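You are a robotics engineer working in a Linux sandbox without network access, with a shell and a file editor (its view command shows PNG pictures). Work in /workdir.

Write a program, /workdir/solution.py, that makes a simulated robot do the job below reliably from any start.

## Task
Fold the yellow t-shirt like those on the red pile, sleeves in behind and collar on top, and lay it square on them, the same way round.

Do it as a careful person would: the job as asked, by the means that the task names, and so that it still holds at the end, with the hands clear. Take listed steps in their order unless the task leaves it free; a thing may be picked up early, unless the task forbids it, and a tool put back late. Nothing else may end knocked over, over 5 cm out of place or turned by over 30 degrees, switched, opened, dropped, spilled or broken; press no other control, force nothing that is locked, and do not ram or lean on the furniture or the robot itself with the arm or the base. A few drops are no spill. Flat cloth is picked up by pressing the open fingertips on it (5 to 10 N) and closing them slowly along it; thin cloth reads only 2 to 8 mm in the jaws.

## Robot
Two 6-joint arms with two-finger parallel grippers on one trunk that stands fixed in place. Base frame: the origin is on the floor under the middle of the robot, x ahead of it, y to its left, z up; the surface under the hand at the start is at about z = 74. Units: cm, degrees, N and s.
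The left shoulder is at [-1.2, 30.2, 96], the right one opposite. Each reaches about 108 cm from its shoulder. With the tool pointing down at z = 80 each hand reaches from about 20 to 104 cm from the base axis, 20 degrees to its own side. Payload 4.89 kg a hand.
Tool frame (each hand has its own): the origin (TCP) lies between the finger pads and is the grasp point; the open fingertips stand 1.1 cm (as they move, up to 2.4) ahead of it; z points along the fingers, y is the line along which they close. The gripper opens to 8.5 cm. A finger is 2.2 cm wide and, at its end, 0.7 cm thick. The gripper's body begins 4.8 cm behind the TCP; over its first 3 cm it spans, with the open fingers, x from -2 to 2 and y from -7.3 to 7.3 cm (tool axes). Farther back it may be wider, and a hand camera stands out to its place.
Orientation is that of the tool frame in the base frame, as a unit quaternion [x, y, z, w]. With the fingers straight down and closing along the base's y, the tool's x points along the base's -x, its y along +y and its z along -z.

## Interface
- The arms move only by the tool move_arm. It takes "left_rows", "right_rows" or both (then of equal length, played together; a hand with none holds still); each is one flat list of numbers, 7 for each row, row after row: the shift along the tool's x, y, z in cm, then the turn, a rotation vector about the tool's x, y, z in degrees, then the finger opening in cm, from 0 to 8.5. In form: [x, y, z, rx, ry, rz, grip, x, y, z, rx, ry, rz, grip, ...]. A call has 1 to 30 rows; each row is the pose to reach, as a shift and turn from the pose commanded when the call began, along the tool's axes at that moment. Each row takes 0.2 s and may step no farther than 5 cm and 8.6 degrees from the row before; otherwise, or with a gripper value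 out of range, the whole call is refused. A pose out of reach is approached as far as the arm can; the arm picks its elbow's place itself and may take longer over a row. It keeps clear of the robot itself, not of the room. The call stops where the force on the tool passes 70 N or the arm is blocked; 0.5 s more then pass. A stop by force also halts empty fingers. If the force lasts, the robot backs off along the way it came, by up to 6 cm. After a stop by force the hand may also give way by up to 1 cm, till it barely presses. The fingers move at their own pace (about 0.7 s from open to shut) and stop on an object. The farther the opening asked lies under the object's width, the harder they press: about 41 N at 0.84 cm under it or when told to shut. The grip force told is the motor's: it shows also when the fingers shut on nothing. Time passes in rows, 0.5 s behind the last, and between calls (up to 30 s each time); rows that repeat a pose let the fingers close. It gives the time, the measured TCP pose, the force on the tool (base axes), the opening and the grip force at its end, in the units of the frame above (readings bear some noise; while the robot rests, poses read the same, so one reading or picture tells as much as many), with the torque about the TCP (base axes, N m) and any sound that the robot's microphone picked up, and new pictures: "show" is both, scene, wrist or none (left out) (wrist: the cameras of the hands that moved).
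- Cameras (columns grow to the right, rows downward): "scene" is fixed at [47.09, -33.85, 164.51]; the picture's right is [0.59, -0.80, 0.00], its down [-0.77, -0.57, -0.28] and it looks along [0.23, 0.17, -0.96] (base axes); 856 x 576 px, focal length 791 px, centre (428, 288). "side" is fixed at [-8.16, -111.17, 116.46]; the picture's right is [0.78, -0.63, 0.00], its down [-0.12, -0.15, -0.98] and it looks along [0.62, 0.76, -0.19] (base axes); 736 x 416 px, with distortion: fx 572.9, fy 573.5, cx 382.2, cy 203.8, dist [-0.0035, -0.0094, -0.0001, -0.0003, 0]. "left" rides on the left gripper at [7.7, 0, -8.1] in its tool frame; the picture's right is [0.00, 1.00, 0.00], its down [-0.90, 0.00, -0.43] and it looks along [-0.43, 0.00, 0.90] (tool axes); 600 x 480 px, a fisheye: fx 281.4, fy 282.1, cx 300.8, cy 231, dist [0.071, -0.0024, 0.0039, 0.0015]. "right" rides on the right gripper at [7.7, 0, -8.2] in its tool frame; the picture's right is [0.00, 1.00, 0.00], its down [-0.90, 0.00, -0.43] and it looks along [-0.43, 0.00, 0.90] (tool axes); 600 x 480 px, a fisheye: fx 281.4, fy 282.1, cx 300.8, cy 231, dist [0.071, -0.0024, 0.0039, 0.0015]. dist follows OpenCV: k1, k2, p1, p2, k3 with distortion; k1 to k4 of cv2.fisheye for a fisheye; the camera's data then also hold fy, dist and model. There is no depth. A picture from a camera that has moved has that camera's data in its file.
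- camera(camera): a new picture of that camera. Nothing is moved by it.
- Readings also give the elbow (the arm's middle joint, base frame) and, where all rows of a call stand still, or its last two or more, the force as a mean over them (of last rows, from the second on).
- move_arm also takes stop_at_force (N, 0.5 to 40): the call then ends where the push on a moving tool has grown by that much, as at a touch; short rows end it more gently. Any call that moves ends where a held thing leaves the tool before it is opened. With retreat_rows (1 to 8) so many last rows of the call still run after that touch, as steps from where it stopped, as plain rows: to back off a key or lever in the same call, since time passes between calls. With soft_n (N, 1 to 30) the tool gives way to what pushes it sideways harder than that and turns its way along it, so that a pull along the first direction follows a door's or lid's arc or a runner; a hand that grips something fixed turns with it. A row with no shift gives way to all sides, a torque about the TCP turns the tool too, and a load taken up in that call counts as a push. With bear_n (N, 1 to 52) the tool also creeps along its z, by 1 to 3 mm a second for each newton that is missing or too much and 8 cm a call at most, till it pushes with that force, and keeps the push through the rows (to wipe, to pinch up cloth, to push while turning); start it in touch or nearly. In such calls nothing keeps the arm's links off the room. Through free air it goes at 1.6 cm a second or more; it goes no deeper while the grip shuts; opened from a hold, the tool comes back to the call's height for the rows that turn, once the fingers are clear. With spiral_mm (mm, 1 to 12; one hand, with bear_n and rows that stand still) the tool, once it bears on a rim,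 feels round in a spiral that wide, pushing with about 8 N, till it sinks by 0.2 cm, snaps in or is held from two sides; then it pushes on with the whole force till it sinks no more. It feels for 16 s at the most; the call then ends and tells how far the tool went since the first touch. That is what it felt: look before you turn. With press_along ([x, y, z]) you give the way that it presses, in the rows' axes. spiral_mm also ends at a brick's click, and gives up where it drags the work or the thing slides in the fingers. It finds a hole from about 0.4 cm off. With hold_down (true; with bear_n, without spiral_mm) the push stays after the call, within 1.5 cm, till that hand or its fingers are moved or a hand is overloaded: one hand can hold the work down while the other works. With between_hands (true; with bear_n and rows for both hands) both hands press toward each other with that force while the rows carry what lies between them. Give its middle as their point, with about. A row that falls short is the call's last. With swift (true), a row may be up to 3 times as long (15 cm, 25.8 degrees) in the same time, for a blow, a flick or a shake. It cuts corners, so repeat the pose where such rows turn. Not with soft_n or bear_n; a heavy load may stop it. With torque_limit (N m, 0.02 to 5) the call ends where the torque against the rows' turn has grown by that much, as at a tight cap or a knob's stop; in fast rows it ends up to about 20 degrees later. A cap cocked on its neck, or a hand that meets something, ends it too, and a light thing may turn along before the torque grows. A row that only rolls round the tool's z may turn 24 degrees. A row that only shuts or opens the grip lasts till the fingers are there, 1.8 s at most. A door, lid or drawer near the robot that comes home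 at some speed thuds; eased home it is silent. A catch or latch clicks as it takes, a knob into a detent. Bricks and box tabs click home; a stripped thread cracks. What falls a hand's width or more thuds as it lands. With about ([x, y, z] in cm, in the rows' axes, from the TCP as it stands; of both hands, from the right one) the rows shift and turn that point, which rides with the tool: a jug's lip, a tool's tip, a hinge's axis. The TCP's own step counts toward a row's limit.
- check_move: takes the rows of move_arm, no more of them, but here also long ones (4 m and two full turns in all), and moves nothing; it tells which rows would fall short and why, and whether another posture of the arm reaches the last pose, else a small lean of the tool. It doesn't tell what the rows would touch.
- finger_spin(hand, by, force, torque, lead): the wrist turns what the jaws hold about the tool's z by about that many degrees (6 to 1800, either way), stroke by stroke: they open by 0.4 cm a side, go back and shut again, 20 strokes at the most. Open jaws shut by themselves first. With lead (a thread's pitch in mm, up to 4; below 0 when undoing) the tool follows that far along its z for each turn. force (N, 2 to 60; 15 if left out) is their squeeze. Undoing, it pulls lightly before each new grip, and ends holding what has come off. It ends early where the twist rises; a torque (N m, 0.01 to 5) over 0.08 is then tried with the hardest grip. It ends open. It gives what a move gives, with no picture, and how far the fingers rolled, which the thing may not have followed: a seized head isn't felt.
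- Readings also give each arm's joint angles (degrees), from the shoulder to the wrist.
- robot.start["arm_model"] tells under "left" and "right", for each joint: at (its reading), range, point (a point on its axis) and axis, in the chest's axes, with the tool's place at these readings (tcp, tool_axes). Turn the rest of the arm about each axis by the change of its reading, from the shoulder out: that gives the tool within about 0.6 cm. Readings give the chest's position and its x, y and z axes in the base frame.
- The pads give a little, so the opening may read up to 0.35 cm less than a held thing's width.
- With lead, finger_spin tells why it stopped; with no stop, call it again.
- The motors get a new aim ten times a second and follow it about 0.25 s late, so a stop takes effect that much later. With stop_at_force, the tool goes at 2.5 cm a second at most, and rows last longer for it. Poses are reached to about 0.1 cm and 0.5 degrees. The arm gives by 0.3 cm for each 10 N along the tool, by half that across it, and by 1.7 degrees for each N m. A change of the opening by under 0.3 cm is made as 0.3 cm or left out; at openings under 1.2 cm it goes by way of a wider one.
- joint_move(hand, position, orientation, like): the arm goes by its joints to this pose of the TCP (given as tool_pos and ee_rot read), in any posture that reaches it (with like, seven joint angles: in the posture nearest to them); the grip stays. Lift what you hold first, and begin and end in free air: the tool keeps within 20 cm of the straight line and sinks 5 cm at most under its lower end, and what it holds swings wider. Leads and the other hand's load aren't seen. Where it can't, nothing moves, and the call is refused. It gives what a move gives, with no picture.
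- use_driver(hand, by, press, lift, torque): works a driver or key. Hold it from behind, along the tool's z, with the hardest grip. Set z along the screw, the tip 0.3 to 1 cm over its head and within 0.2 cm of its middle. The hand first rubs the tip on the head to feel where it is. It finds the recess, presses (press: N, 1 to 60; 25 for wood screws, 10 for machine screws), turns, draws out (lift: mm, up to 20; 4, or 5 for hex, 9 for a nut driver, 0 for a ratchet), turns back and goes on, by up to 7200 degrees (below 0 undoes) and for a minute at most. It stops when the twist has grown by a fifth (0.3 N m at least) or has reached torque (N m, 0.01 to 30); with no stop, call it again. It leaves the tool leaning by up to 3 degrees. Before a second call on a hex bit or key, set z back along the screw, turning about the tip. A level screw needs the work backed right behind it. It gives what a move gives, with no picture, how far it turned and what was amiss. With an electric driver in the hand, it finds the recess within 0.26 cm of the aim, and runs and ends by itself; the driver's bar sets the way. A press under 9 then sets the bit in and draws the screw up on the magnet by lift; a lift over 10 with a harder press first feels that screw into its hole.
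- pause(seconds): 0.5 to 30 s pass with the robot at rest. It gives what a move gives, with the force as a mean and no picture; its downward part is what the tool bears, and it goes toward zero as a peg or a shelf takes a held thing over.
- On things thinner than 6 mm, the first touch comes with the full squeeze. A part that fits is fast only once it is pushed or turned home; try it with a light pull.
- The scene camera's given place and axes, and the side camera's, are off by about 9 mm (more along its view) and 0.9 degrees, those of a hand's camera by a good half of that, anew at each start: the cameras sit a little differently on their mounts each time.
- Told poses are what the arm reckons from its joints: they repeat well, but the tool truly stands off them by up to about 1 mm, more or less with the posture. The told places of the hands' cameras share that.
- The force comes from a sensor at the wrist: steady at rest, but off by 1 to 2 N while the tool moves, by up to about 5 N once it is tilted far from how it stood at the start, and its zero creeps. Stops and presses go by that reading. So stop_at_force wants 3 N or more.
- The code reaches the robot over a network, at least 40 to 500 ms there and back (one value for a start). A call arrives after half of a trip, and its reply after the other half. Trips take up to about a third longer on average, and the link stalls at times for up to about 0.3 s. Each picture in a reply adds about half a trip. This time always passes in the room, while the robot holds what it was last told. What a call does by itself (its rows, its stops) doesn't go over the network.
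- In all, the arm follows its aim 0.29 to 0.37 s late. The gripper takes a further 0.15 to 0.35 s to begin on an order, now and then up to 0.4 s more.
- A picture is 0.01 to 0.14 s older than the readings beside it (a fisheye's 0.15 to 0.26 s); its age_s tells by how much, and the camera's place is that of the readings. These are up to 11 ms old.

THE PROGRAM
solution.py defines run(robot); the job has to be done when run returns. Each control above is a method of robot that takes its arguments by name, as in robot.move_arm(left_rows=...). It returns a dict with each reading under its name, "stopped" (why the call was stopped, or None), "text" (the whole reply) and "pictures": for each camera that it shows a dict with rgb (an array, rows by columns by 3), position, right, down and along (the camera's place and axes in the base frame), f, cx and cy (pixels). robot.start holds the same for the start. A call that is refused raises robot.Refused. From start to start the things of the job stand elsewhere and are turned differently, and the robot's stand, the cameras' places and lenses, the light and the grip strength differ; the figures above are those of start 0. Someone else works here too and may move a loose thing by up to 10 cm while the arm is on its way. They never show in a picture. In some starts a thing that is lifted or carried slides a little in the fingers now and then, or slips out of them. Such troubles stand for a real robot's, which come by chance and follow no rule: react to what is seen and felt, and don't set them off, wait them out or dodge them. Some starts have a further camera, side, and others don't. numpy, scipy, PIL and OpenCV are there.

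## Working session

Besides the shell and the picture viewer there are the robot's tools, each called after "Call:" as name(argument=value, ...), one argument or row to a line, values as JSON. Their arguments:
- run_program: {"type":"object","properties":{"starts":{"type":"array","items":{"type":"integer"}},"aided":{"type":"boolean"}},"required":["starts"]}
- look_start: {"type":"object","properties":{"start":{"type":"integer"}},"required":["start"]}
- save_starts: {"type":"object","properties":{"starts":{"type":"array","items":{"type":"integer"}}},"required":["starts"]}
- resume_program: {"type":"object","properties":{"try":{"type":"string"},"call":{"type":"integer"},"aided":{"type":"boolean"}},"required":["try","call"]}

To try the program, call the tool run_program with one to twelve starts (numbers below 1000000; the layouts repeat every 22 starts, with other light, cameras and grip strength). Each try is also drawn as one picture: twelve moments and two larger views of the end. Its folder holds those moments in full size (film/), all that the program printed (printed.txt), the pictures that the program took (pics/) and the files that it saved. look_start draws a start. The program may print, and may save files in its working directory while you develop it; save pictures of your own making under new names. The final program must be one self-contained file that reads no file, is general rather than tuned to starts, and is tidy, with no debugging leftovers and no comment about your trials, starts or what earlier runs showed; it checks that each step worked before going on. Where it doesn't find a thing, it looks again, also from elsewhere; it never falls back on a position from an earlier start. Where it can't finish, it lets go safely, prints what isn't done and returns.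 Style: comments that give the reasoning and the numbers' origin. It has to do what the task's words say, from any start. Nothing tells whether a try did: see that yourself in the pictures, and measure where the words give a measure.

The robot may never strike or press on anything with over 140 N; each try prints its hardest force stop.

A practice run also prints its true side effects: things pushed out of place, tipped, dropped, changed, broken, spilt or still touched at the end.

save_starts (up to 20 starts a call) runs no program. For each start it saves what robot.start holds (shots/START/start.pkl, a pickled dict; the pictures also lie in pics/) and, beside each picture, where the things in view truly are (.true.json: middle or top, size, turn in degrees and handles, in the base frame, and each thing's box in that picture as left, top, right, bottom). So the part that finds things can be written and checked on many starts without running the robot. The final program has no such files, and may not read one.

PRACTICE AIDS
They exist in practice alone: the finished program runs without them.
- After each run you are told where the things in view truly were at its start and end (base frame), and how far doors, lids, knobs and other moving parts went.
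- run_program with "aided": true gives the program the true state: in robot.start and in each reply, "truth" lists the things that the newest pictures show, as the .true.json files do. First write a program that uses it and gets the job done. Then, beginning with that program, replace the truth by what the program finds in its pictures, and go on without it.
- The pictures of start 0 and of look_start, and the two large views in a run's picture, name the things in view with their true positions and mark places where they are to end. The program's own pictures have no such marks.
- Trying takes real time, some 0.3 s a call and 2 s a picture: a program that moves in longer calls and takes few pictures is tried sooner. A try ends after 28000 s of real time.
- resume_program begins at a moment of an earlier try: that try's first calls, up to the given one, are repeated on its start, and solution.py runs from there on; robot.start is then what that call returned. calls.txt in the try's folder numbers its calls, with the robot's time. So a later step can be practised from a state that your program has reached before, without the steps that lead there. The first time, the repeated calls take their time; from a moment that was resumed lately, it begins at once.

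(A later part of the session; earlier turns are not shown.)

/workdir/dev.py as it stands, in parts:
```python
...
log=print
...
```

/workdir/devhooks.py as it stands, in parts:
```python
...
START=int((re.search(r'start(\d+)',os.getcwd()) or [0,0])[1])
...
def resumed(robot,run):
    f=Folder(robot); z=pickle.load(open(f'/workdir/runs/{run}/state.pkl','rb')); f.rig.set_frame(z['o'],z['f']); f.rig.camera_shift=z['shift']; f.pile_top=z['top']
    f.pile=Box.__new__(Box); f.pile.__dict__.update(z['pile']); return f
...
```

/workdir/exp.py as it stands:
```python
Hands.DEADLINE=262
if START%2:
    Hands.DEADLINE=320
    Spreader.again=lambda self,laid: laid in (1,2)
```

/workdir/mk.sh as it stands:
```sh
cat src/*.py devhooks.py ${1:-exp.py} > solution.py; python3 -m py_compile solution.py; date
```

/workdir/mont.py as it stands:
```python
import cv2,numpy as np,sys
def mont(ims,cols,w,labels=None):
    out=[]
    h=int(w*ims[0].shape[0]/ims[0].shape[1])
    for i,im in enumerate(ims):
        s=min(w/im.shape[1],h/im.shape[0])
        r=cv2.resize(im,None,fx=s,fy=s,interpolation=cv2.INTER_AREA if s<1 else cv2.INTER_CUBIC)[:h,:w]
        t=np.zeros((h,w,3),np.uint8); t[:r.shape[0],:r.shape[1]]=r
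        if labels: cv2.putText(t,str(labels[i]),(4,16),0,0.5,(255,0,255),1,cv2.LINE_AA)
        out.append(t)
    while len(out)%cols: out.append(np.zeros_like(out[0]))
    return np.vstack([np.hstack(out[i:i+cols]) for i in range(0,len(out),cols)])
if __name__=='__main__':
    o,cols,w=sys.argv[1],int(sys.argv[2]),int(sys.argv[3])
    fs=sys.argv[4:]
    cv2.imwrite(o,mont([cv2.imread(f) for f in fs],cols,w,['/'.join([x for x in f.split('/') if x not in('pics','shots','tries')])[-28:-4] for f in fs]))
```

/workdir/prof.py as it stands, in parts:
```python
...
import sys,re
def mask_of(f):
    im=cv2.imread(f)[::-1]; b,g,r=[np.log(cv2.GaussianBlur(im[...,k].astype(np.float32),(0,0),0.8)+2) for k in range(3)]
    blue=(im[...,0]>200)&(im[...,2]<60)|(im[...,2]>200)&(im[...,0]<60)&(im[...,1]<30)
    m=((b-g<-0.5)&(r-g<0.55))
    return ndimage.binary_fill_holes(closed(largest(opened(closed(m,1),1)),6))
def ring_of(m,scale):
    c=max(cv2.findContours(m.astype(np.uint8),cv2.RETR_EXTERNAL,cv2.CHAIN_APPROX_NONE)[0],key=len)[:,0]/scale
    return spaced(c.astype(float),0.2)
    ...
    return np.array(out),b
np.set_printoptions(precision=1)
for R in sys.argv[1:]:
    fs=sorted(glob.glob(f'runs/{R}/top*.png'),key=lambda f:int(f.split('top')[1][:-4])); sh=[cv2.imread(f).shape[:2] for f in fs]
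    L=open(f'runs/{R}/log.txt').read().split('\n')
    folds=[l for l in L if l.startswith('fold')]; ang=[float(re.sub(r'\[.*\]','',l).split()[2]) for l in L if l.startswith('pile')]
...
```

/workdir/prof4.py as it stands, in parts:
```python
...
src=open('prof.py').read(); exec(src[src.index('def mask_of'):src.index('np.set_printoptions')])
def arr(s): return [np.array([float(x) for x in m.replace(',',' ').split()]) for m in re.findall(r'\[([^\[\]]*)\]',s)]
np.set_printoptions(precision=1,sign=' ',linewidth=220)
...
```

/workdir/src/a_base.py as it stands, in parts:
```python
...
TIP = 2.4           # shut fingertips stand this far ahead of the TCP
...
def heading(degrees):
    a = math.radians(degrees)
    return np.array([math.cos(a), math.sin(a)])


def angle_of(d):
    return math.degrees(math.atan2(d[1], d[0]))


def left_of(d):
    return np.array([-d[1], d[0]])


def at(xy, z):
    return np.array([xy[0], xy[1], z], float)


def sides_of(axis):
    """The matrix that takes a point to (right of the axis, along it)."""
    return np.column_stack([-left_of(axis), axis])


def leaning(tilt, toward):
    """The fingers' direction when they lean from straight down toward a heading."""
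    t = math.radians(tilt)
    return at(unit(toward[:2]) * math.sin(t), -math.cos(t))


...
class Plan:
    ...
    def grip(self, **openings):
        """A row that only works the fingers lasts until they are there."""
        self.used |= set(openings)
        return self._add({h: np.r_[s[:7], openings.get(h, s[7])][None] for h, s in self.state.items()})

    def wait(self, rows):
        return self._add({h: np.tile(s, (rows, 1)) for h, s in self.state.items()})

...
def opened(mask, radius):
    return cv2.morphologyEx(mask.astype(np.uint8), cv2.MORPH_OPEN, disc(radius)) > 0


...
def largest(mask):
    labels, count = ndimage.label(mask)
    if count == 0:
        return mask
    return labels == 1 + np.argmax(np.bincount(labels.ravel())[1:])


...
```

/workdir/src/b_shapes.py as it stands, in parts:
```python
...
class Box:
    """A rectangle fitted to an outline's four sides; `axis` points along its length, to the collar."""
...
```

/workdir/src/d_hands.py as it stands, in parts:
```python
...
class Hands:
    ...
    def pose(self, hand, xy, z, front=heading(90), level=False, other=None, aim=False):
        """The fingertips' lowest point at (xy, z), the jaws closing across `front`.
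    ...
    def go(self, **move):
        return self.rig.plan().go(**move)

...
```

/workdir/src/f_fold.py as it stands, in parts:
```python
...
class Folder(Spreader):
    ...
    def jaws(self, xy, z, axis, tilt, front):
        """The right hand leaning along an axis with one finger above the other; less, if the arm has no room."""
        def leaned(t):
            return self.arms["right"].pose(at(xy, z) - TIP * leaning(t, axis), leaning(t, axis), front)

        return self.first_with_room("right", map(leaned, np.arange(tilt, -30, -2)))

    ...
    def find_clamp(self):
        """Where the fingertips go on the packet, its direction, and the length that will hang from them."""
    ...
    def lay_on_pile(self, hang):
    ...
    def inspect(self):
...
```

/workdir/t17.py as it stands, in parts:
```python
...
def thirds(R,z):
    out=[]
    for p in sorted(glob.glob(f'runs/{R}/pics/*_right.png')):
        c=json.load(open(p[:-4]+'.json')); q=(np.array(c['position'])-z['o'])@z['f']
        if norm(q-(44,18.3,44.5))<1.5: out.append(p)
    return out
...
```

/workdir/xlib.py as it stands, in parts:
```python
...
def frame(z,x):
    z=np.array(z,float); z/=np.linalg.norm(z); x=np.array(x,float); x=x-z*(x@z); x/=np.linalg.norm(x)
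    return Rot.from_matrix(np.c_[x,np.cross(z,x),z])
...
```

View /workdir/v/b.png

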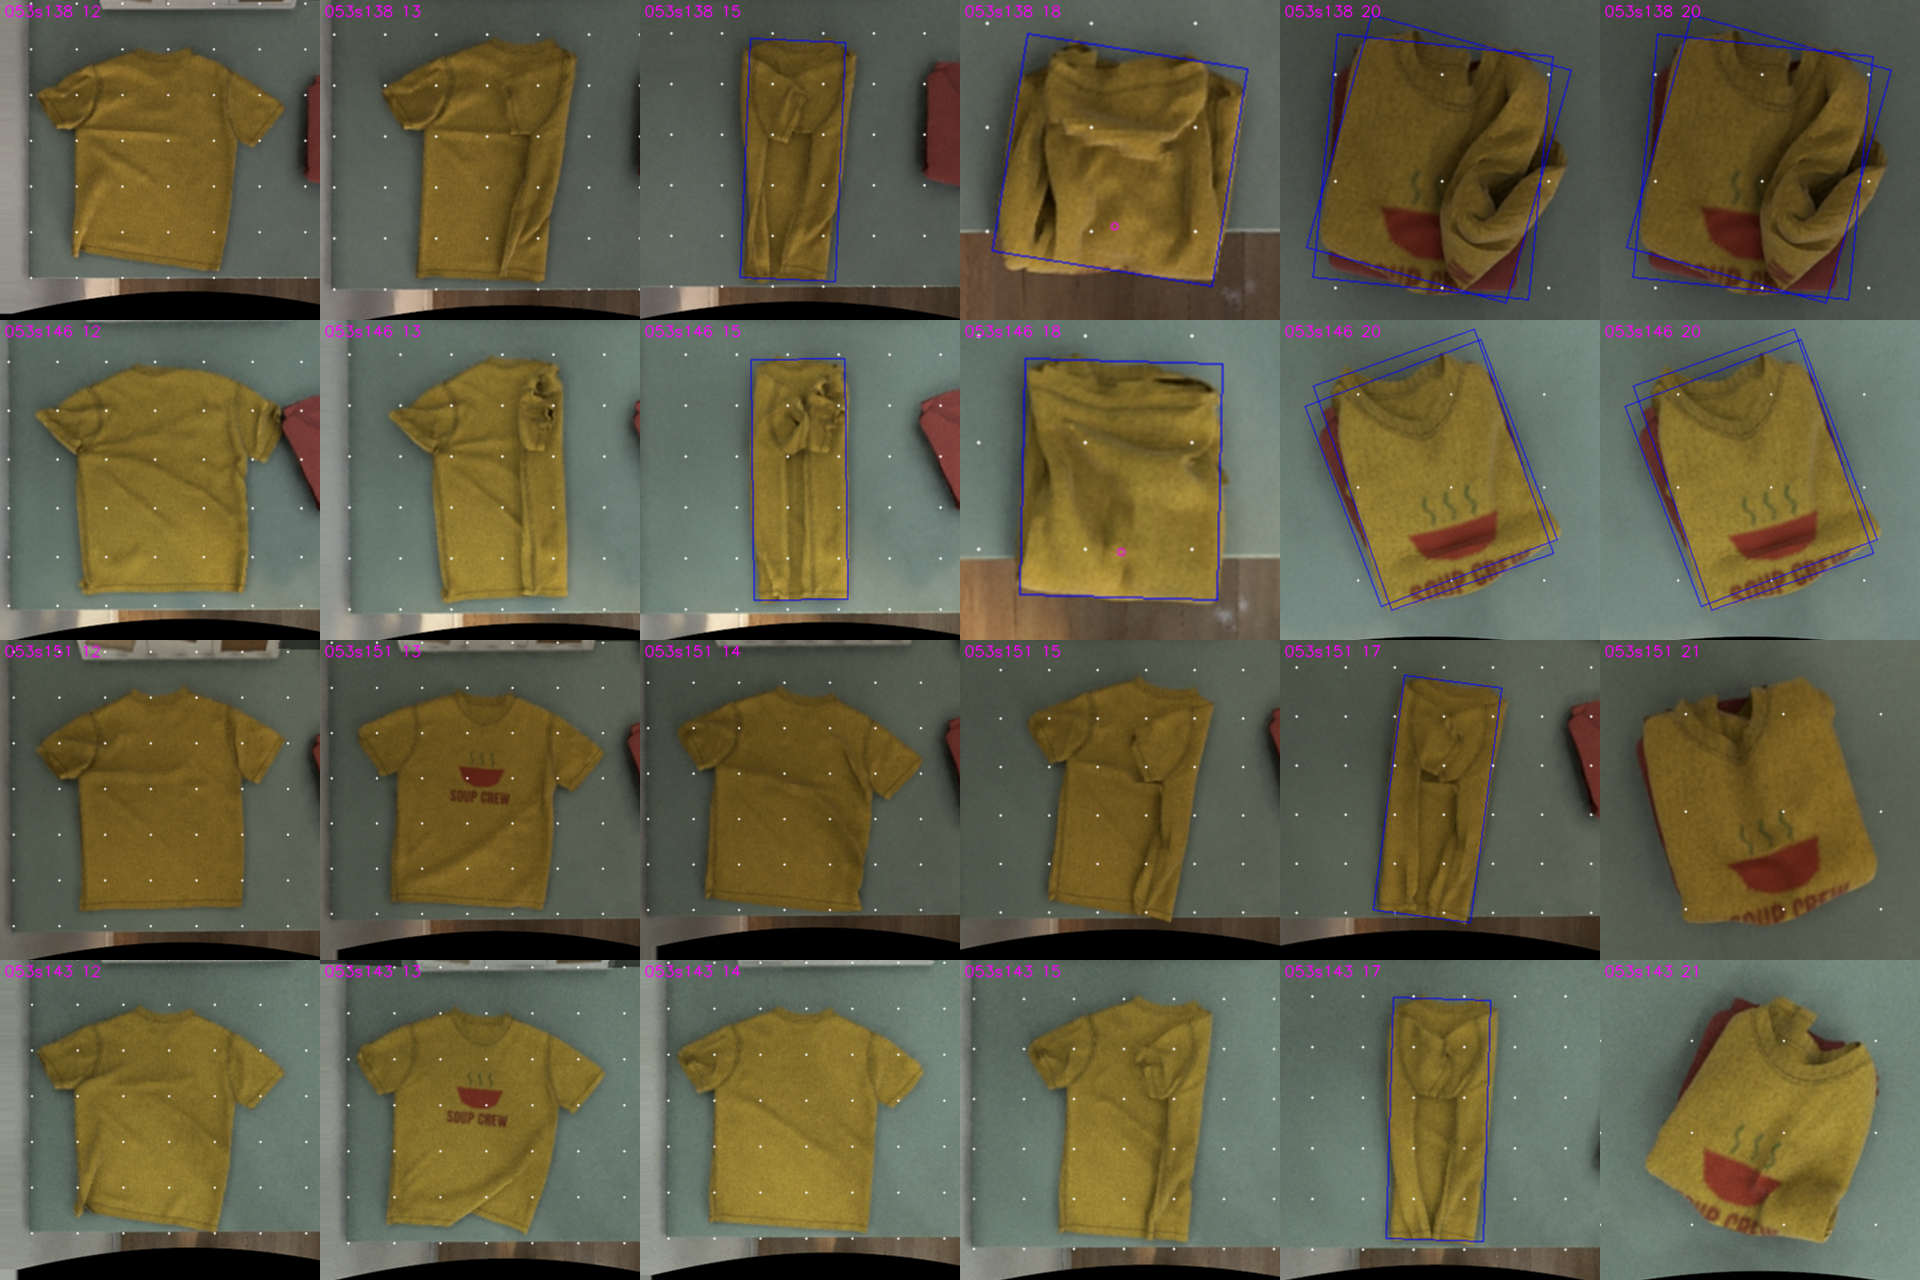

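View /workdir/v/a.png

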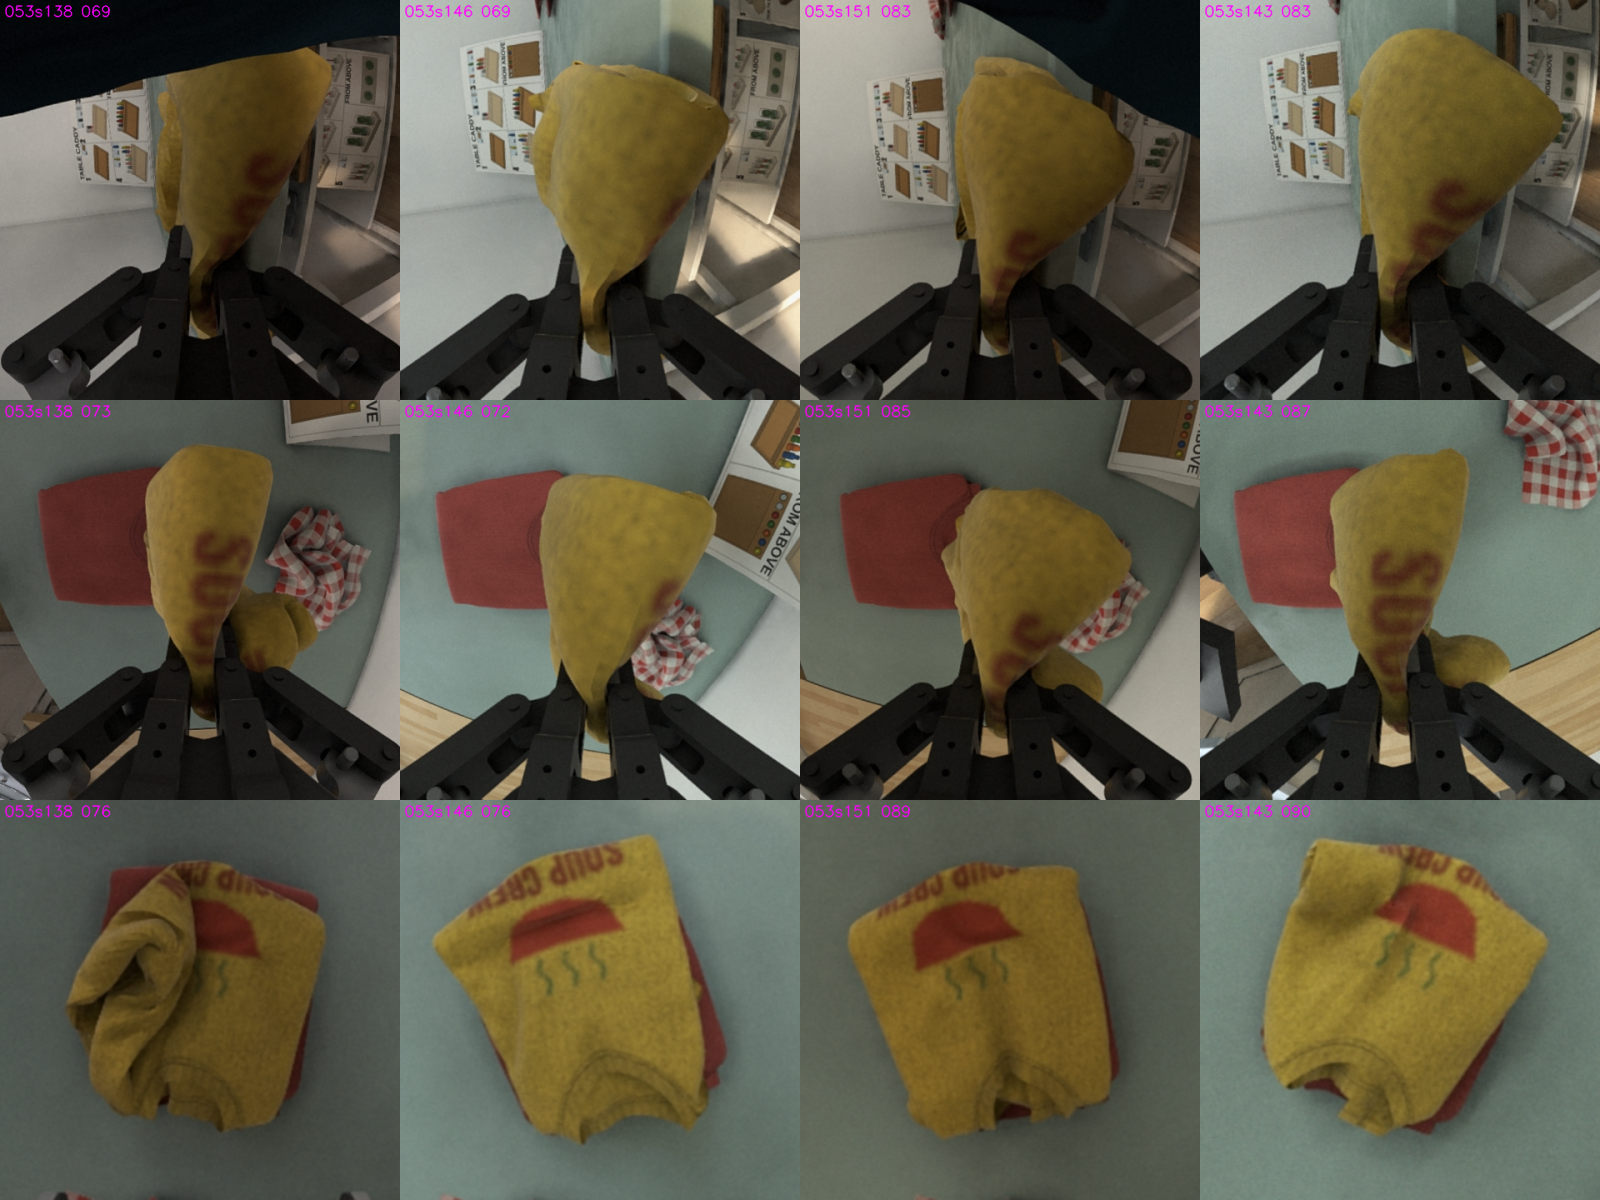

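```bash
cd /workdir; cat > wing.py <<'EOF'
"""packet view, clamp, hover and final picture for every stacking"""
from dev import *
import sys,re
src=open('prof.py').read(); exec(src[src.index('def mask_of'):src.index('np.set_printoptions')])
def arr(s): return [np.array([float(x) for x in m.replace(',',' ').split()]) for m in re.findall(r'\[([^\[\]]*)\]',s)]
ims=[];lab=[]
for R in sys.argv[1:]:
    fs=sorted(glob.glob(f'runs/{R}/top*.png'),key=lambda f:int(f.split('top')[1][:-4])); sh=[cv2.imread(f).shape[:2] for f in fs]
    packs=[fs[i] for i,s in enumerate(sh) if s==(416,544) and sh[i-1]==(448,448) and i>1]
    fr=np.load(f'runs/{R}/frame.npz'); P=sorted(glob.glob(f'runs/{R}/pics/*_right.png'))
    cams=[json.load(open(p[:-4]+'.json')) for p in P]; zs=[((np.array(c['position'])-fr['o'])@fr['f']) for c in cams]
    clamps=[i for i,q in enumerate(zs) if q[1]<-5 and q[2]<10]
    L=open(f'runs/{R}/log.txt').read().split('\n'); k=0
    for n,l in enumerate(L):
        if l.startswith('strip'): sa=float(l.split(']')[1].split()[0])
        if l.startswith('packet') and packs:
            f=packs.pop(0); T=[x for x in L[n:] if re.match(r't\d',x)]
            if not clamps or len(T)<2 or 'TROUBLE' in L[n+1]: continue
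            i=clamps.pop(0); tip=arr(T[1])[2]; a=float(l.split(']')[1].split()[0]); ax=heading(a)
            m=mask_of(f); ys,xs=np.nonzero(m); pts=np.c_[xs,ys]/8+(-4,-16); loc=(pts-tip[:2])@sides_of(ax)
            b=Box(ring_of(m,8)+(-4,-16),ax)
            def lr(y): x=loc[abs(loc[:,1]-y)<0.5,0]; return np.array([x.min(),x.max()])
            im=cv2.imread(P[i+1]); bb,g,r=[im[...,c].astype(float)+2 for c in range(3)]
            y=largest(opened((bb/g<0.5)&(r/g<1.6)&(g>30),2)[:290]); yy,xx=np.nonzero(y)
            print(R[:3]+R[9:].rjust(4),'clamp %.1f strip %+.1f box %+.1f com %+.1f'%(a,sa-a,angle_of(b.axis)-a,loc[:,0].mean()),lr(-2),lr(2),lr(7),lr(12),'wing',xx[yy<240].max()-300,yy.min())
            v=cv2.imread(f); c=((tip[:2]+6*ax-(-4,-16))*8); v=cv2.getRectSubPix(v,(240,240),(float(c[0]),416-float(c[1])))
            p0=(int(120-6*8*ax[0]),int(120+6*8*ax[1])); cv2.line(v,p0,(int(120+80*ax[0]),int(120-80*ax[1])),(255,0,0),1)
            fin=cv2.imread(P[i+2])[0:280,160:440][::-1,::-1] if i+2<len(P) else v*0
            ims+=[v,im[:400,120:520],fin]; lab+=[R.replace('_start','s'),'','']
cv2.imwrite('v/a.png',mont([cv2.resize(np.ascontiguousarray(i),(210,210),interpolation=cv2.INTER_AREA) for i in ims],9,210,lab))
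EOF
python3 wing.py $(cd runs; ls -d 042* 048* 049* 05*)
```

```text
042  49 clamp 85.0 strip -0.6 box -4.1 com -0.1 [-10.08   8.86] [-9.8   9.17] [-9.57  9.83] [-9.24  9.9 ] wing 143 102
042  50 clamp 87.1 strip +1.0 box -1.9 com -0.0 [-9.86  8.96] [-9.81  9.71] [-9.79  9.87] [-9.53  9.75] wing 174 58
042  67 clamp 86.7 strip +1.4 box -2.9 com +0.0 [-9.48  9.19] [-9.45  9.35] [-9.24  9.71] [-8.99  9.42] wing 131 126
042  70 clamp 85.9 strip +0.5 box -0.9 com -0.1 [-10.26   9.93] [-9.92  9.43] [-9.52  9.56] [-9.08  8.47] wing 168 71
048 102 clamp 85.0 strip -1.0 box +0.0 com +0.2 [-9.2   9.36] [-8.54  9.14] [-10.04   9.21] [-7.3   8.65] wing 157 76
049 104 clamp 85.9 strip +0.5 box -1.1 com -0.1 [-10.39   9.93] [-10.17  10.38] [-10.01  10.44] [-9.6   9.96] wing 185 75
049 106 clamp 86.2 strip +0.4 box -0.8 com +0.2 [-10.02  10.04] [-10.03  10.06] [-9.94  9.99] [-9.67 10.11] wing 121 62
050 119 clamp 90.2 strip +0.3 box -0.6 com +0.2 [-10.36  10.52] [-9.97  9.91] [-9.33  9.92] [-9.31  9.69] wing 103 72
050 119 clamp 86.1 strip -0.2 box +0.5 com -0.2 [-9.99  9.36] [-9.76  9.84] [-9.85 10.01] [-11.07   9.8 ] wing 111 85
050 124 clamp 88.2 strip -0.3 box +0.6 com +0.1 [-10.23  10.67] [-9.84 10.05] [-9.11  9.52] [-8.92  8.86] wing 185 96
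050 124 clamp 88.2 strip +2.2 box -4.5 com -0.1 [-11.58  10.07] [-11.44  10.45] [-9.72 10.05] [-9.    8.77] wing 47 147
050 124 clamp 85.8 strip +0.3 box -0.5 com -0.1 [-10.19   9.7 ] [-9.34  9.21] [-8.65  8.71] [-8.96  8.97] wing 125 84
050 129 clamp 91.0 strip +0.9 box -1.7 com +0.2 [-10.64  10.25] [-10.45  10.56] [-9.87 10.01] [-9.53 10.23] wing 83 55
050 129 clamp 89.9 strip +0.0 box -0.2 com -0.1 [-10.2    9.93] [-9.95 10.3 ] [-9.96  9.79] [-9.71 10.54] wing 161 103
050 129 clamp 88.1 strip +2.0 box -3.9 com +0.0 [-11.92  10.47] [-11.04  10.48] [-9.69 10.19] [-9.6   9.91] wing 47 63
050 130 clamp 88.4 strip +1.9 box -3.7 com +0.1 [-10.36   9.65] [-10.45   9.92] [-10.11  10.05] [-9.72  9.91] wing 40 53
051 119 clamp 93.4 strip +0.6 box -1.4 com +0.1 [-10.81  10.49] [-10.94  10.49] [-10.8   10.53] [-10.13  10.21] wing 164 99
051 124 clamp 87.2 strip +0.9 box -1.6 com +0.0 [-9.44  9.06] [-9.16  8.98] [-9.03  9.13] [-9.06  9.38] wing 130 74
051 129 clamp 90.9 strip -1.0 box +1.9 com +0.4 [-11.01  11.63] [-10.7   11.44] [-10.25  11.  ] [-10.17   9.97] wing 77 135
051 130 clamp 85.0 strip +1.6 box -2.9 com -0.1 [-11.14  10.35] [-11.38  10.75] [-10.78  11.04] [-10.36  10.91] wing 151 100
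052 116 clamp 94.1 strip -0.7 box +1.6 com +0.2 [-10.12   9.97] [-9.74 10.13] [-9.38  9.69] [-9.38  8.65] wing 81 88
052 129 clamp 89.8 strip +1.5 box -3.0 com +0.1 [-9.75  9.51] [-10.01   9.87] [-10.02   9.86] [-9.91  9.97] wing 139 86
053 138 clamp 85.3 strip +2.2 box -4.7 com -0.2 [-11.06   9.84] [-11.35  10.47] [-11.01  10.68] [-10.63  10.88] wing 81 56
053 143 clamp 87.1 strip +1.1 box -2.1 com -0.3 [-10.96  10.46] [-10.87  10.24] [-10.63  10.25] [-9.88  9.9 ] wing 78 60
053 146 clamp 90.0 strip +0.7 box -1.3 com -0.1 [-9.9   9.22] [-9.65  9.48] [-9.27  9.73] [-8.77  9.1 ] wing 134 94
053 151 clamp 85.0 strip -2.5 box -5.3 com -0.3 [-11.26   9.6 ] [-10.9    9.73] [-10.66  10.52] [-10.21  11.1 ] wing 155 108
```

View /workdir/v/a.png

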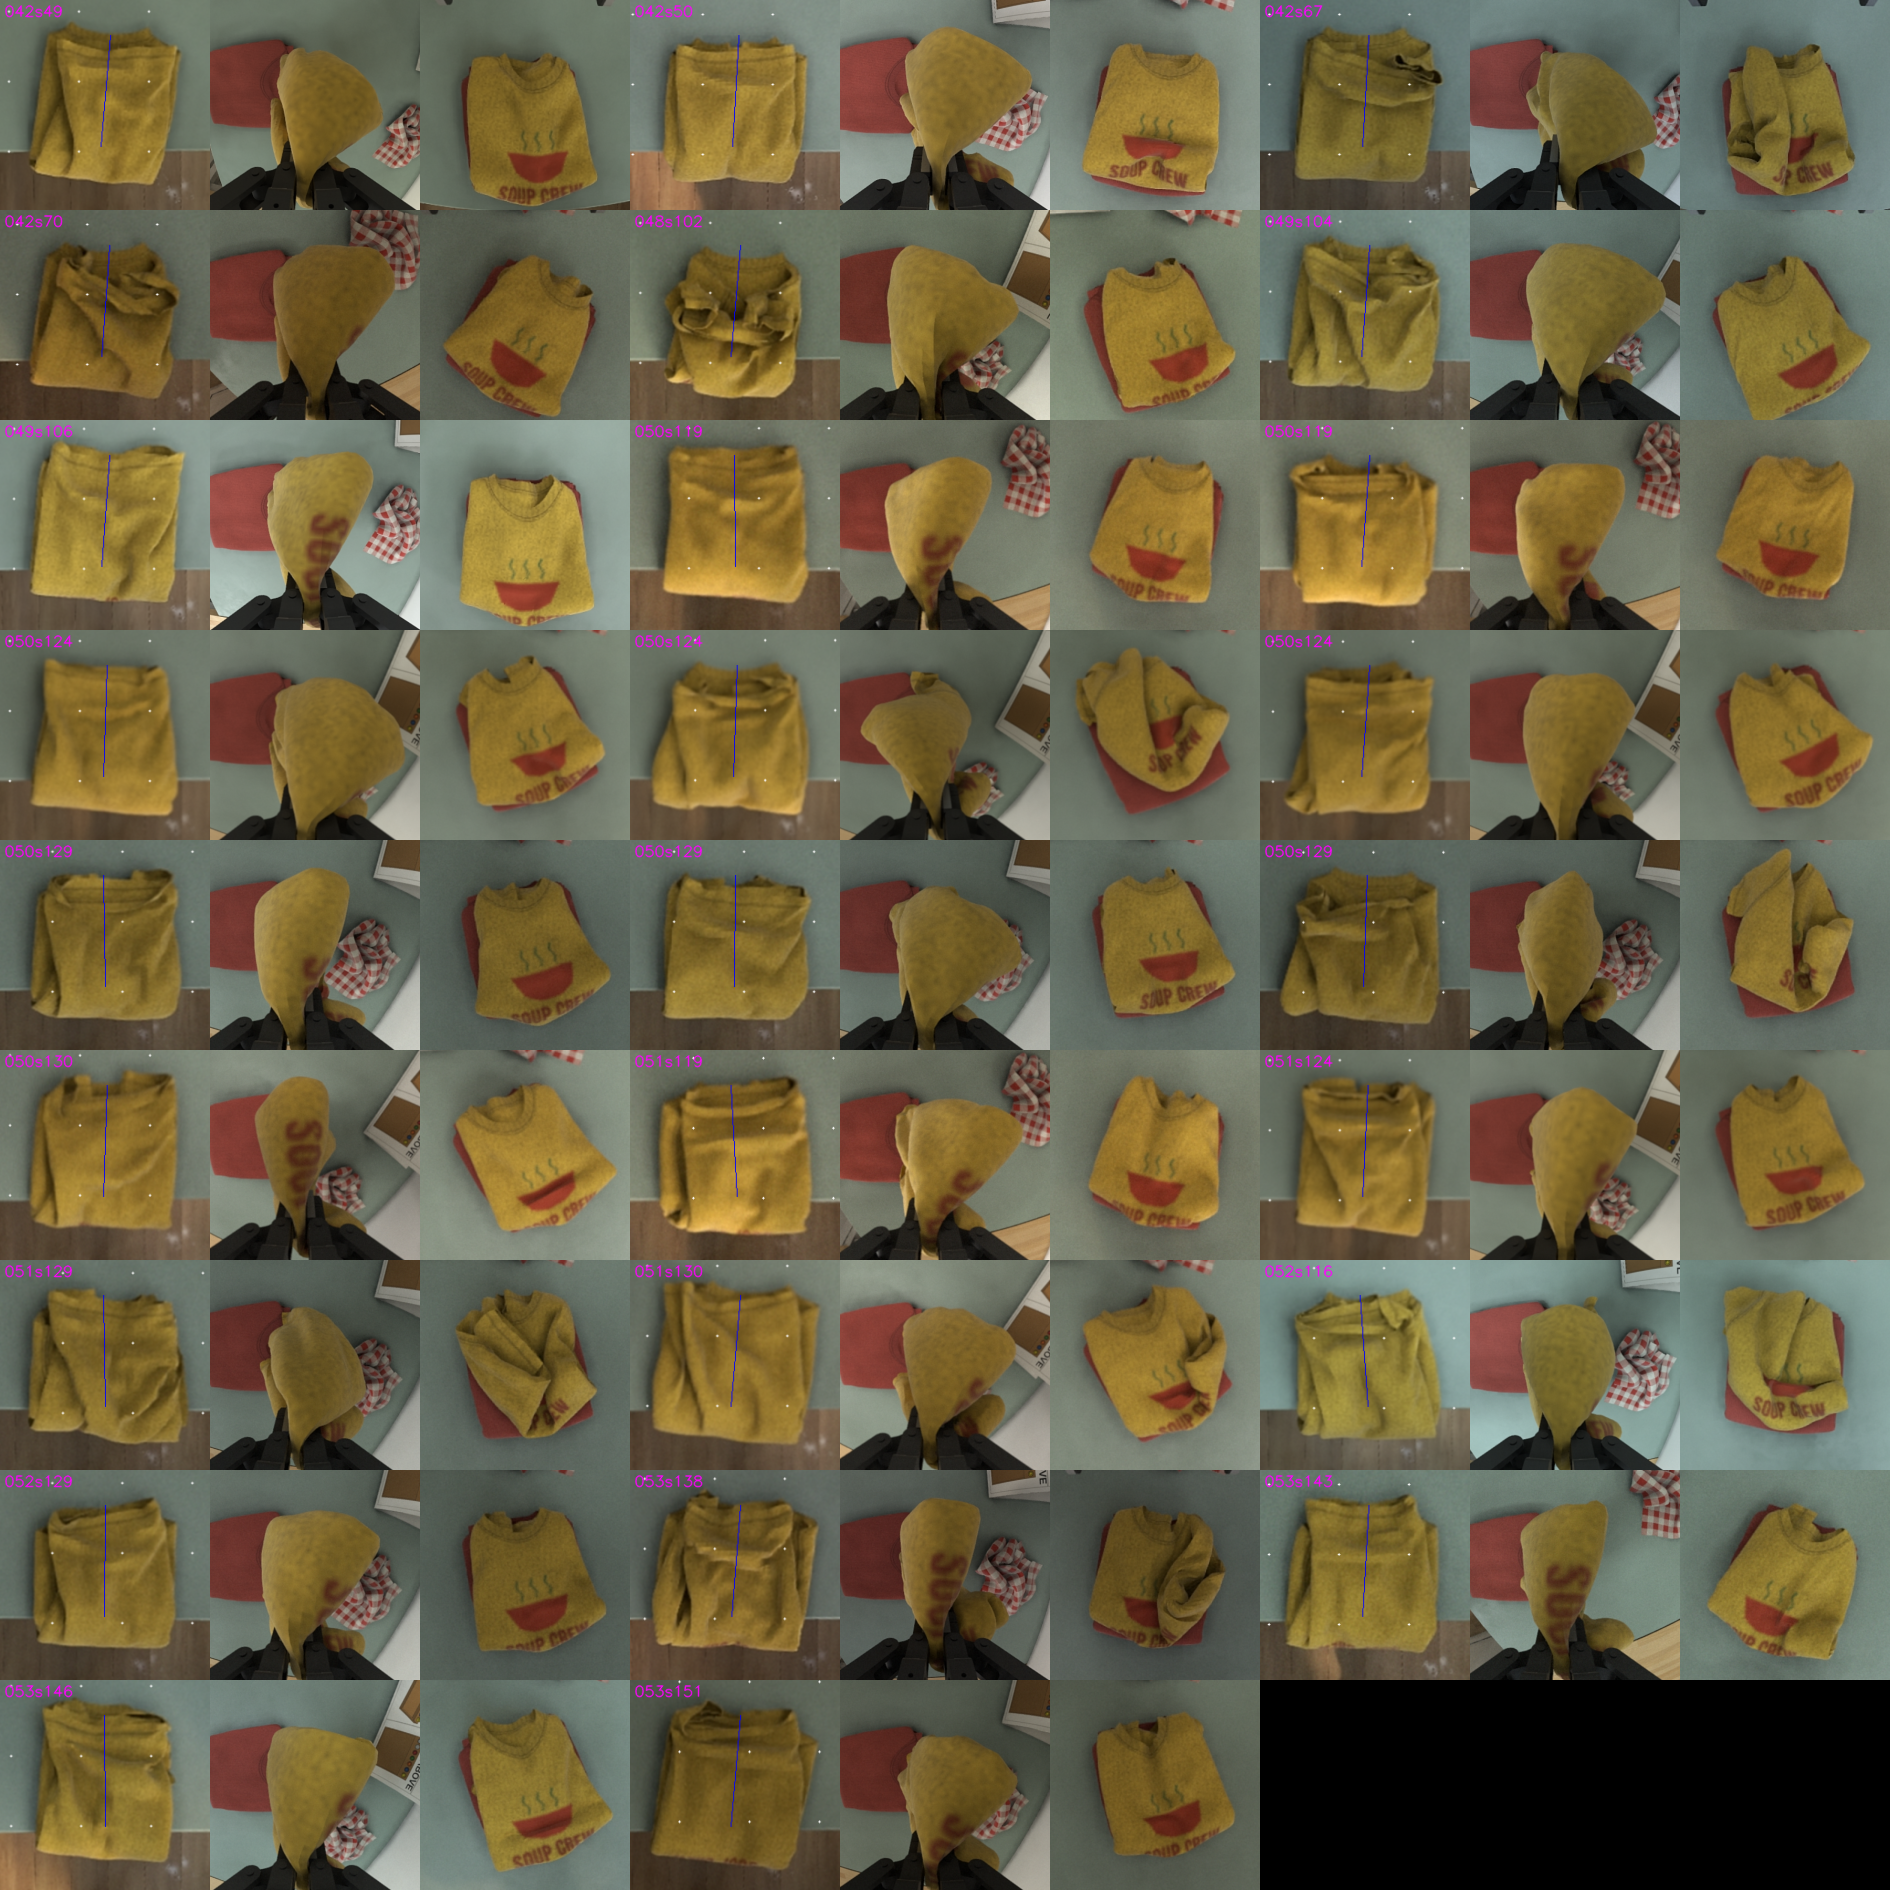

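```bash
cd /workdir; for r in 053_start138 053_start143 051_start130 053_start151; do echo == $r; tail -12 runs/$r/calls.txt | cut -c1-150; grep -E "^(strip|packet)" runs/$r/log.txt; grep -A1 -E "^pile" runs/$r/log.txt | tail -2 | cut -c1-100; done
```

```text
== 053_start138
41 155.2 s move_arm
42 159.3 s move_arm
43 162.0 s move_arm
44 165.7 s move_arm
45 172.2 s move_arm
46 173.8 s move_arm
47 179.0 s move_arm
48 185.5 s move_arm
49 186.6 s move_arm
50 190.9 s move_arm
51 193.8 s move_arm
52 197.4 s move_arm
strip [34.1 25.2] 87.56182634831612 18.874697940724122 47.278587151589946 1.8226699040423178 -2.1013022542920536
packet [32.8  6.9] 85.31452032321941 21.36654160551771 21.113733882761785 1.3616826779991857 edge 2.6645352591003757e-15 4.09110261225194 16.957700361356057
pile 4.0400000022481155 [69.1 31.3] 84.22286449460637 20.258409723350738 22.905934874743796
t165.7 rt897 rows14 l [ 29.9 -48.   34. ] tilt0 roll-14 w8.47 F [-0.2  0.2  0.2] r [26.   9.9 36. ] 
== 053_start143
51 209.5 s move_arm
52 213.8 s move_arm
53 216.7 s move_arm
54 220.7 s move_arm
55 227.4 s move_arm
56 229.5 s move_arm
57 234.7 s move_arm
58 241.4 s move_arm
59 242.9 s move_arm
60 247.2 s move_arm
61 250.2 s move_arm
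62 254.5 s move_arm
strip [35.  25.8] 88.21506216846704 19.200844543951497 47.62024412899227 1.1209127160229304 -1.9079085394012791
packet [33.7  7.8] 87.07164081322726 20.438926753233197 21.469115989766586 1.0071325224294245 edge 0.6000000000000032 4.065514805376185 17.38650284881026
pile 4.149999998508121 [78.1 21.9] 65.43096897687198 20.36958429444657 23.009092820019596
t220.7 rt1278 rows15 l [ 29.9 -48.1  33.7] tilt0 roll-14 w8.51 F [-0.1  0.1 -0.1] r [26.   9.8 36.1]
== 051_start130
45 193.4 s move_arm
46 196.0 s move_arm
47 200.2 s move_arm
48 203.2 s move_arm
49 207.4 s move_arm
50 213.9 s move_arm
51 216.1 s move_arm
52 221.5 s move_arm
53 227.5 s move_arm
54 231.9 s move_arm
55 234.8 s move_arm
56 238.0 s move_arm
strip [32.4 24.2] 86.59543093033602 21.16077260960297 47.22816643607324 0.8822609630319675 -2.368712908724394
packet [32.5  6.4] 85.03867568144733 21.638067869155243 22.045296236260114 0.5709044646964241 edge -0.4999999999999978 4.56757219850364 17.445182769573826
pile 4.080004808905706 [74.2 34.9] 122.20690194335836 20.34260904349643 23.117202079884468
t207.4 rt1166 rows16 l [ 30.1 -48.   34. ] tilt0 roll-22 w8.51 F [ 0.4 -0.1 -0.6] r [25.9 10.1 36.1]
== 053_start151
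50 215.5 s move_arm
51 217.8 s move_arm
52 222.0 s move_arm
53 225.0 s move_arm
54 229.4 s move_arm
55 236.1 s move_arm
56 238.1 s move_arm
57 243.6 s move_arm
58 250.2 s move_arm
59 254.7 s move_arm
60 257.9 s move_arm
61 261.4 s move_arm
strip [38.8 23.2] 82.50349498694602 19.974717132594424 48.20878602631391 1.1210204744618952 -1.5007484671103661
packet [37.8  5.6] 85.0 20.704420112962808 22.575662644774432 0.7152491909005008 edge -1.1999999999999984 4.918119844461128 17.558956108565344
pile 4.140014401711772 [76.3 31.4] 103.45039749234374 20.3784473864783 23.110533204311523
t229.4 rt1381 rows16 l [ 29.9 -48.1  33.9] tilt0 roll-21 w8.53 F [0.4 0.1 0.2] r [25.8 10.1 35.9] ti
```

```bash
cd /workdir; cat > exp_base.py <<'EOF'
SRC={138:('053_start138',87.56),143:('053_start143',88.2),130:('051_start130',86.6),151:('053_start151',82.5)}
_k=[0]
def snap(f,tag):
    r=f.rig.robot; _k[0]+=1
    cv2.imwrite('obs%02d_%s.png'%(_k[0],tag),r.camera(camera='left')['pictures']['left']['rgb'][...,::-1])
def begin(robot):
    name,a=SRC[START]; f=resumed(robot,name); f.axis=heading(a)
    spot,axis,hang=f.find_clamp()
    return f,spot,axis,hang
def clamp(f,spot,axis):
    side=left_of(axis); fingers=leaning(45,heading(52))
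    watch=f.arms['left'].pose(at(spot+(-15,-8),27),fingers,heading(52))
    before,*scoop=(f.jaws(spot+x*axis,z,axis,73,side) for x,z in ((-7,-2),(1.1,-0.9),(0,2.7)))
    f.run(f.go(right=[f.jaws(spot-12*axis,20,axis,35,side),before],left=[f.pose('left',(20,-30),34),watch],ease=2).go(right=scoop[0],speed=12).wait(1).go(right=scoop[1],speed=10).wait(1).grip(right=0.0))
    snap(f,'clamp')
def end(f):
    try: f.inspect()
    except Trouble as t: print(t)
EOF
cat > exp1.py <<'EOF'
def run(robot):
    f,spot,axis,hang=begin(robot); side=left_of(axis); clamp(f,spot,axis)
    lift=((0.06,0.3,45),(0.24,0.5,12),(0.55,0.68,-25),(0.85,0.88,-15),(0.95,1.0,0),(0.95,1.3,0))
    def J(x,z,t): return f.arms['right'].pose(at(spot+x*hang*axis,z*hang)-TIP*leaning(t,axis),leaning(t,axis),side)
    for i,part in enumerate((lift[:1],lift[1:2],lift[2:3],lift[3:4],lift[4:],[(0.95,1.3,-30)],[(0.95,1.3,-55)],[(0.95,1.3,0)])):
        f.run(f.go(right=[J(*p) for p in part],speed=14)); snap(f,'t%d'%part[-1][2])
    f.lay_on_pile(hang); end(f)
EOF
cat exp_base.py exp1.py > exp.py; sh mk.sh
```

```text
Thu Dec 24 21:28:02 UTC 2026
```

Call:
resume_program(
  try="053_start138",
  call=44,
  aided=true,
)

```text
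start 138: the program crashed; ended at 171 s after 3 calls; force stops 0; side effects: none; picture: runs/054_start138/film.png
truly, at the start (base frame, cm): yellow t-shirt middle [68.6, -36.1, 76.6], its own corners (two of the hem, then the upper outer ends) [[62.9, -34.4, 74.6], [67.9, -32.4, 74.2], [67.2, -39.3, 74.1], [77.7, -24.7, 74.8]], the middle of its top edge [74.1, -35.7, 74.2], 20% lying open; folded red t-shirt middle [55.0, -69.9, 77.1], turned -141.0 degrees; folded red t-shirt middle [54.6, -71.5, 75.0], turned -143.0 degrees
truly, at the end (base frame, cm): yellow t-shirt middle [62.3, -25.7, 74.8], its own corners (two of the hem, then the upper outer ends) [[69.7, -34.4, 74.5], [74.9, -32.5, 75.4], [60.7, -28.2, 74.9], [65.8, -26.4, 75.4]], the middle of its top edge [69.1, -35.1, 74.2], 26% lying open
Traceback (most recent call last):
  File "solution.py", line 1442, in run
    f,spot,axis,hang=begin(robot); side=left_of(axis); clamp(f,spot,axis)
                                                       ~~~~~^^^^^^^^^^^^^
  File "solution.py", line 1436, in clamp
    f.run(f.go(right=[f.jaws(spot-12*axis,20,axis,35,side),before],left=[f.pose('left',(20,-30),34),watch],ease=2).go(right=scoop[0],speed=12).wait(1).go(right=scoop[1],speed=10).wait(1).grip(right=0.0))
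    ~~~~~^^^^^^^^^^^^^^^^^^^^^^^^^^^^^^^^^^^^^^^^^^^^^^^^^^^^^^^^^^^^^^^^^^^^^^^^^^^^^^^^^^^^^^^^^^^^^^^^^^^^^^^^^^^^^^^^^^^^^^^^^^^^^^^^^^^^^^^^^^^^^^^^^^^^^^^^^^^^^^^^^^^^^^^^^^^^^^^^^^^^^^^^^^^^^^^^^^
  File "solution.py", line 775, in run
    raise Trouble(stopped)
<run_path>.Trouble: stopped in row 1 (left hand): the arm was blocked (arm near the other arm); the commanded pose is now the measured one
```

Call:
resume_program(
  try="053_start143",
  call=54,
  aided=true,
)

```text
start 143: the program crashed; ended at 228 s after 2 calls; force stops 0; side effects: none; picture: runs/055_start143/film.png
truly, at the start (base frame, cm): yellow t-shirt middle [77.2, -36.7, 76.6], its own corners (two of the hem, then the upper outer ends) [[72.1, -33.6, 74.6], [77.5, -32.9, 74.2], [75.1, -39.4, 74.1], [88.9, -28.0, 74.7]], the middle of its top edge [82.7, -37.7, 74.2], 20% lying open; folded red t-shirt middle [41.6, -69.4, 77.1], turned -160.0 degrees; folded red t-shirt middle [41.5, -70.3, 75.0], turned -162.0 degrees
truly, at the end (base frame, cm): yellow t-shirt middle [61.2, -25.9, 74.6], its own corners (two of the hem, then the upper outer ends) [[68.8, -36.3, 74.2], [70.4, -34.4, 75.0], [60.4, -26.7, 75.8], [61.8, -24.7, 75.6]], the middle of its top edge [67.2, -34.8, 74.2], 25% lying open
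Traceback (most recent call last):
  File "solution.py", line 1442, in run
    f,spot,axis,hang=begin(robot); side=left_of(axis); clamp(f,spot,axis)
                                                       ~~~~~^^^^^^^^^^^^^
  File "solution.py", line 1436, in clamp
    f.run(f.go(right=[f.jaws(spot-12*axis,20,axis,35,side),before],left=[f.pose('left',(20,-30),34),watch],ease=2).go(right=scoop[0],speed=12).wait(1).go(right=scoop[1],speed=10).wait(1).grip(right=0.0))
    ~~~~~^^^^^^^^^^^^^^^^^^^^^^^^^^^^^^^^^^^^^^^^^^^^^^^^^^^^^^^^^^^^^^^^^^^^^^^^^^^^^^^^^^^^^^^^^^^^^^^^^^^^^^^^^^^^^^^^^^^^^^^^^^^^^^^^^^^^^^^^^^^^^^^^^^^^^^^^^^^^^^^^^^^^^^^^^^^^^^^^^^^^^^^^^^^^^^^^^^
  File "solution.py", line 775, in run
    raise Trouble(stopped)
<run_path>.Trouble: stopped in row 22 (left hand): the arm was blocked; the commanded pose is now the measured one
```

Call:
resume_program(
  try="051_start130",
  call=49,
  aided=true,
)

```text
start 130: the program crashed; ended at 213 s after 3 calls; force stops 0; side effects: none; picture: runs/056_start130/film.png
truly, at the start (base frame, cm): yellow t-shirt middle [82.3, -35.9, 76.6], its own corners (two of the hem, then the upper outer ends) [[76.3, -35.1, 74.6], [81.0, -32.4, 74.2], [81.4, -39.3, 74.1], [89.4, -23.2, 74.7]], the middle of its top edge [87.6, -34.6, 74.2], 21% lying open; folded red t-shirt middle [57.8, -72.6, 77.1], turned -103.0 degrees; folded red t-shirt middle [58.6, -73.5, 75.0], turned -106.0 degrees
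truly, at the end (base frame, cm): yellow t-shirt middle [66.4, -21.9, 75.0], its own corners (two of the hem, then the upper outer ends) [[70.8, -33.7, 74.5], [78.7, -27.3, 76.2], [66.7, -24.6, 74.9], [68.5, -21.1, 75.2]], the middle of its top edge [72.9, -32.0, 74.2], 27% lying open
Traceback (most recent call last):
  File "solution.py", line 1442, in run
    f,spot,axis,hang=begin(robot); side=left_of(axis); clamp(f,spot,axis)
                                                       ~~~~~^^^^^^^^^^^^^
  File "solution.py", line 1436, in clamp
    f.run(f.go(right=[f.jaws(spot-12*axis,20,axis,35,side),before],left=[f.pose('left',(20,-30),34),watch],ease=2).go(right=scoop[0],speed=12).wait(1).go(right=scoop[1],speed=10).wait(1).grip(right=0.0))
    ~~~~~^^^^^^^^^^^^^^^^^^^^^^^^^^^^^^^^^^^^^^^^^^^^^^^^^^^^^^^^^^^^^^^^^^^^^^^^^^^^^^^^^^^^^^^^^^^^^^^^^^^^^^^^^^^^^^^^^^^^^^^^^^^^^^^^^^^^^^^^^^^^^^^^^^^^^^^^^^^^^^^^^^^^^^^^^^^^^^^^^^^^^^^^^^^^^^^^^^
  File "solution.py", line 775, in run
    raise Trouble(stopped)
<run_path>.Trouble: stopped in row 1 (left hand): the arm was blocked (arm near the other arm); the commanded pose is now the measured one
```

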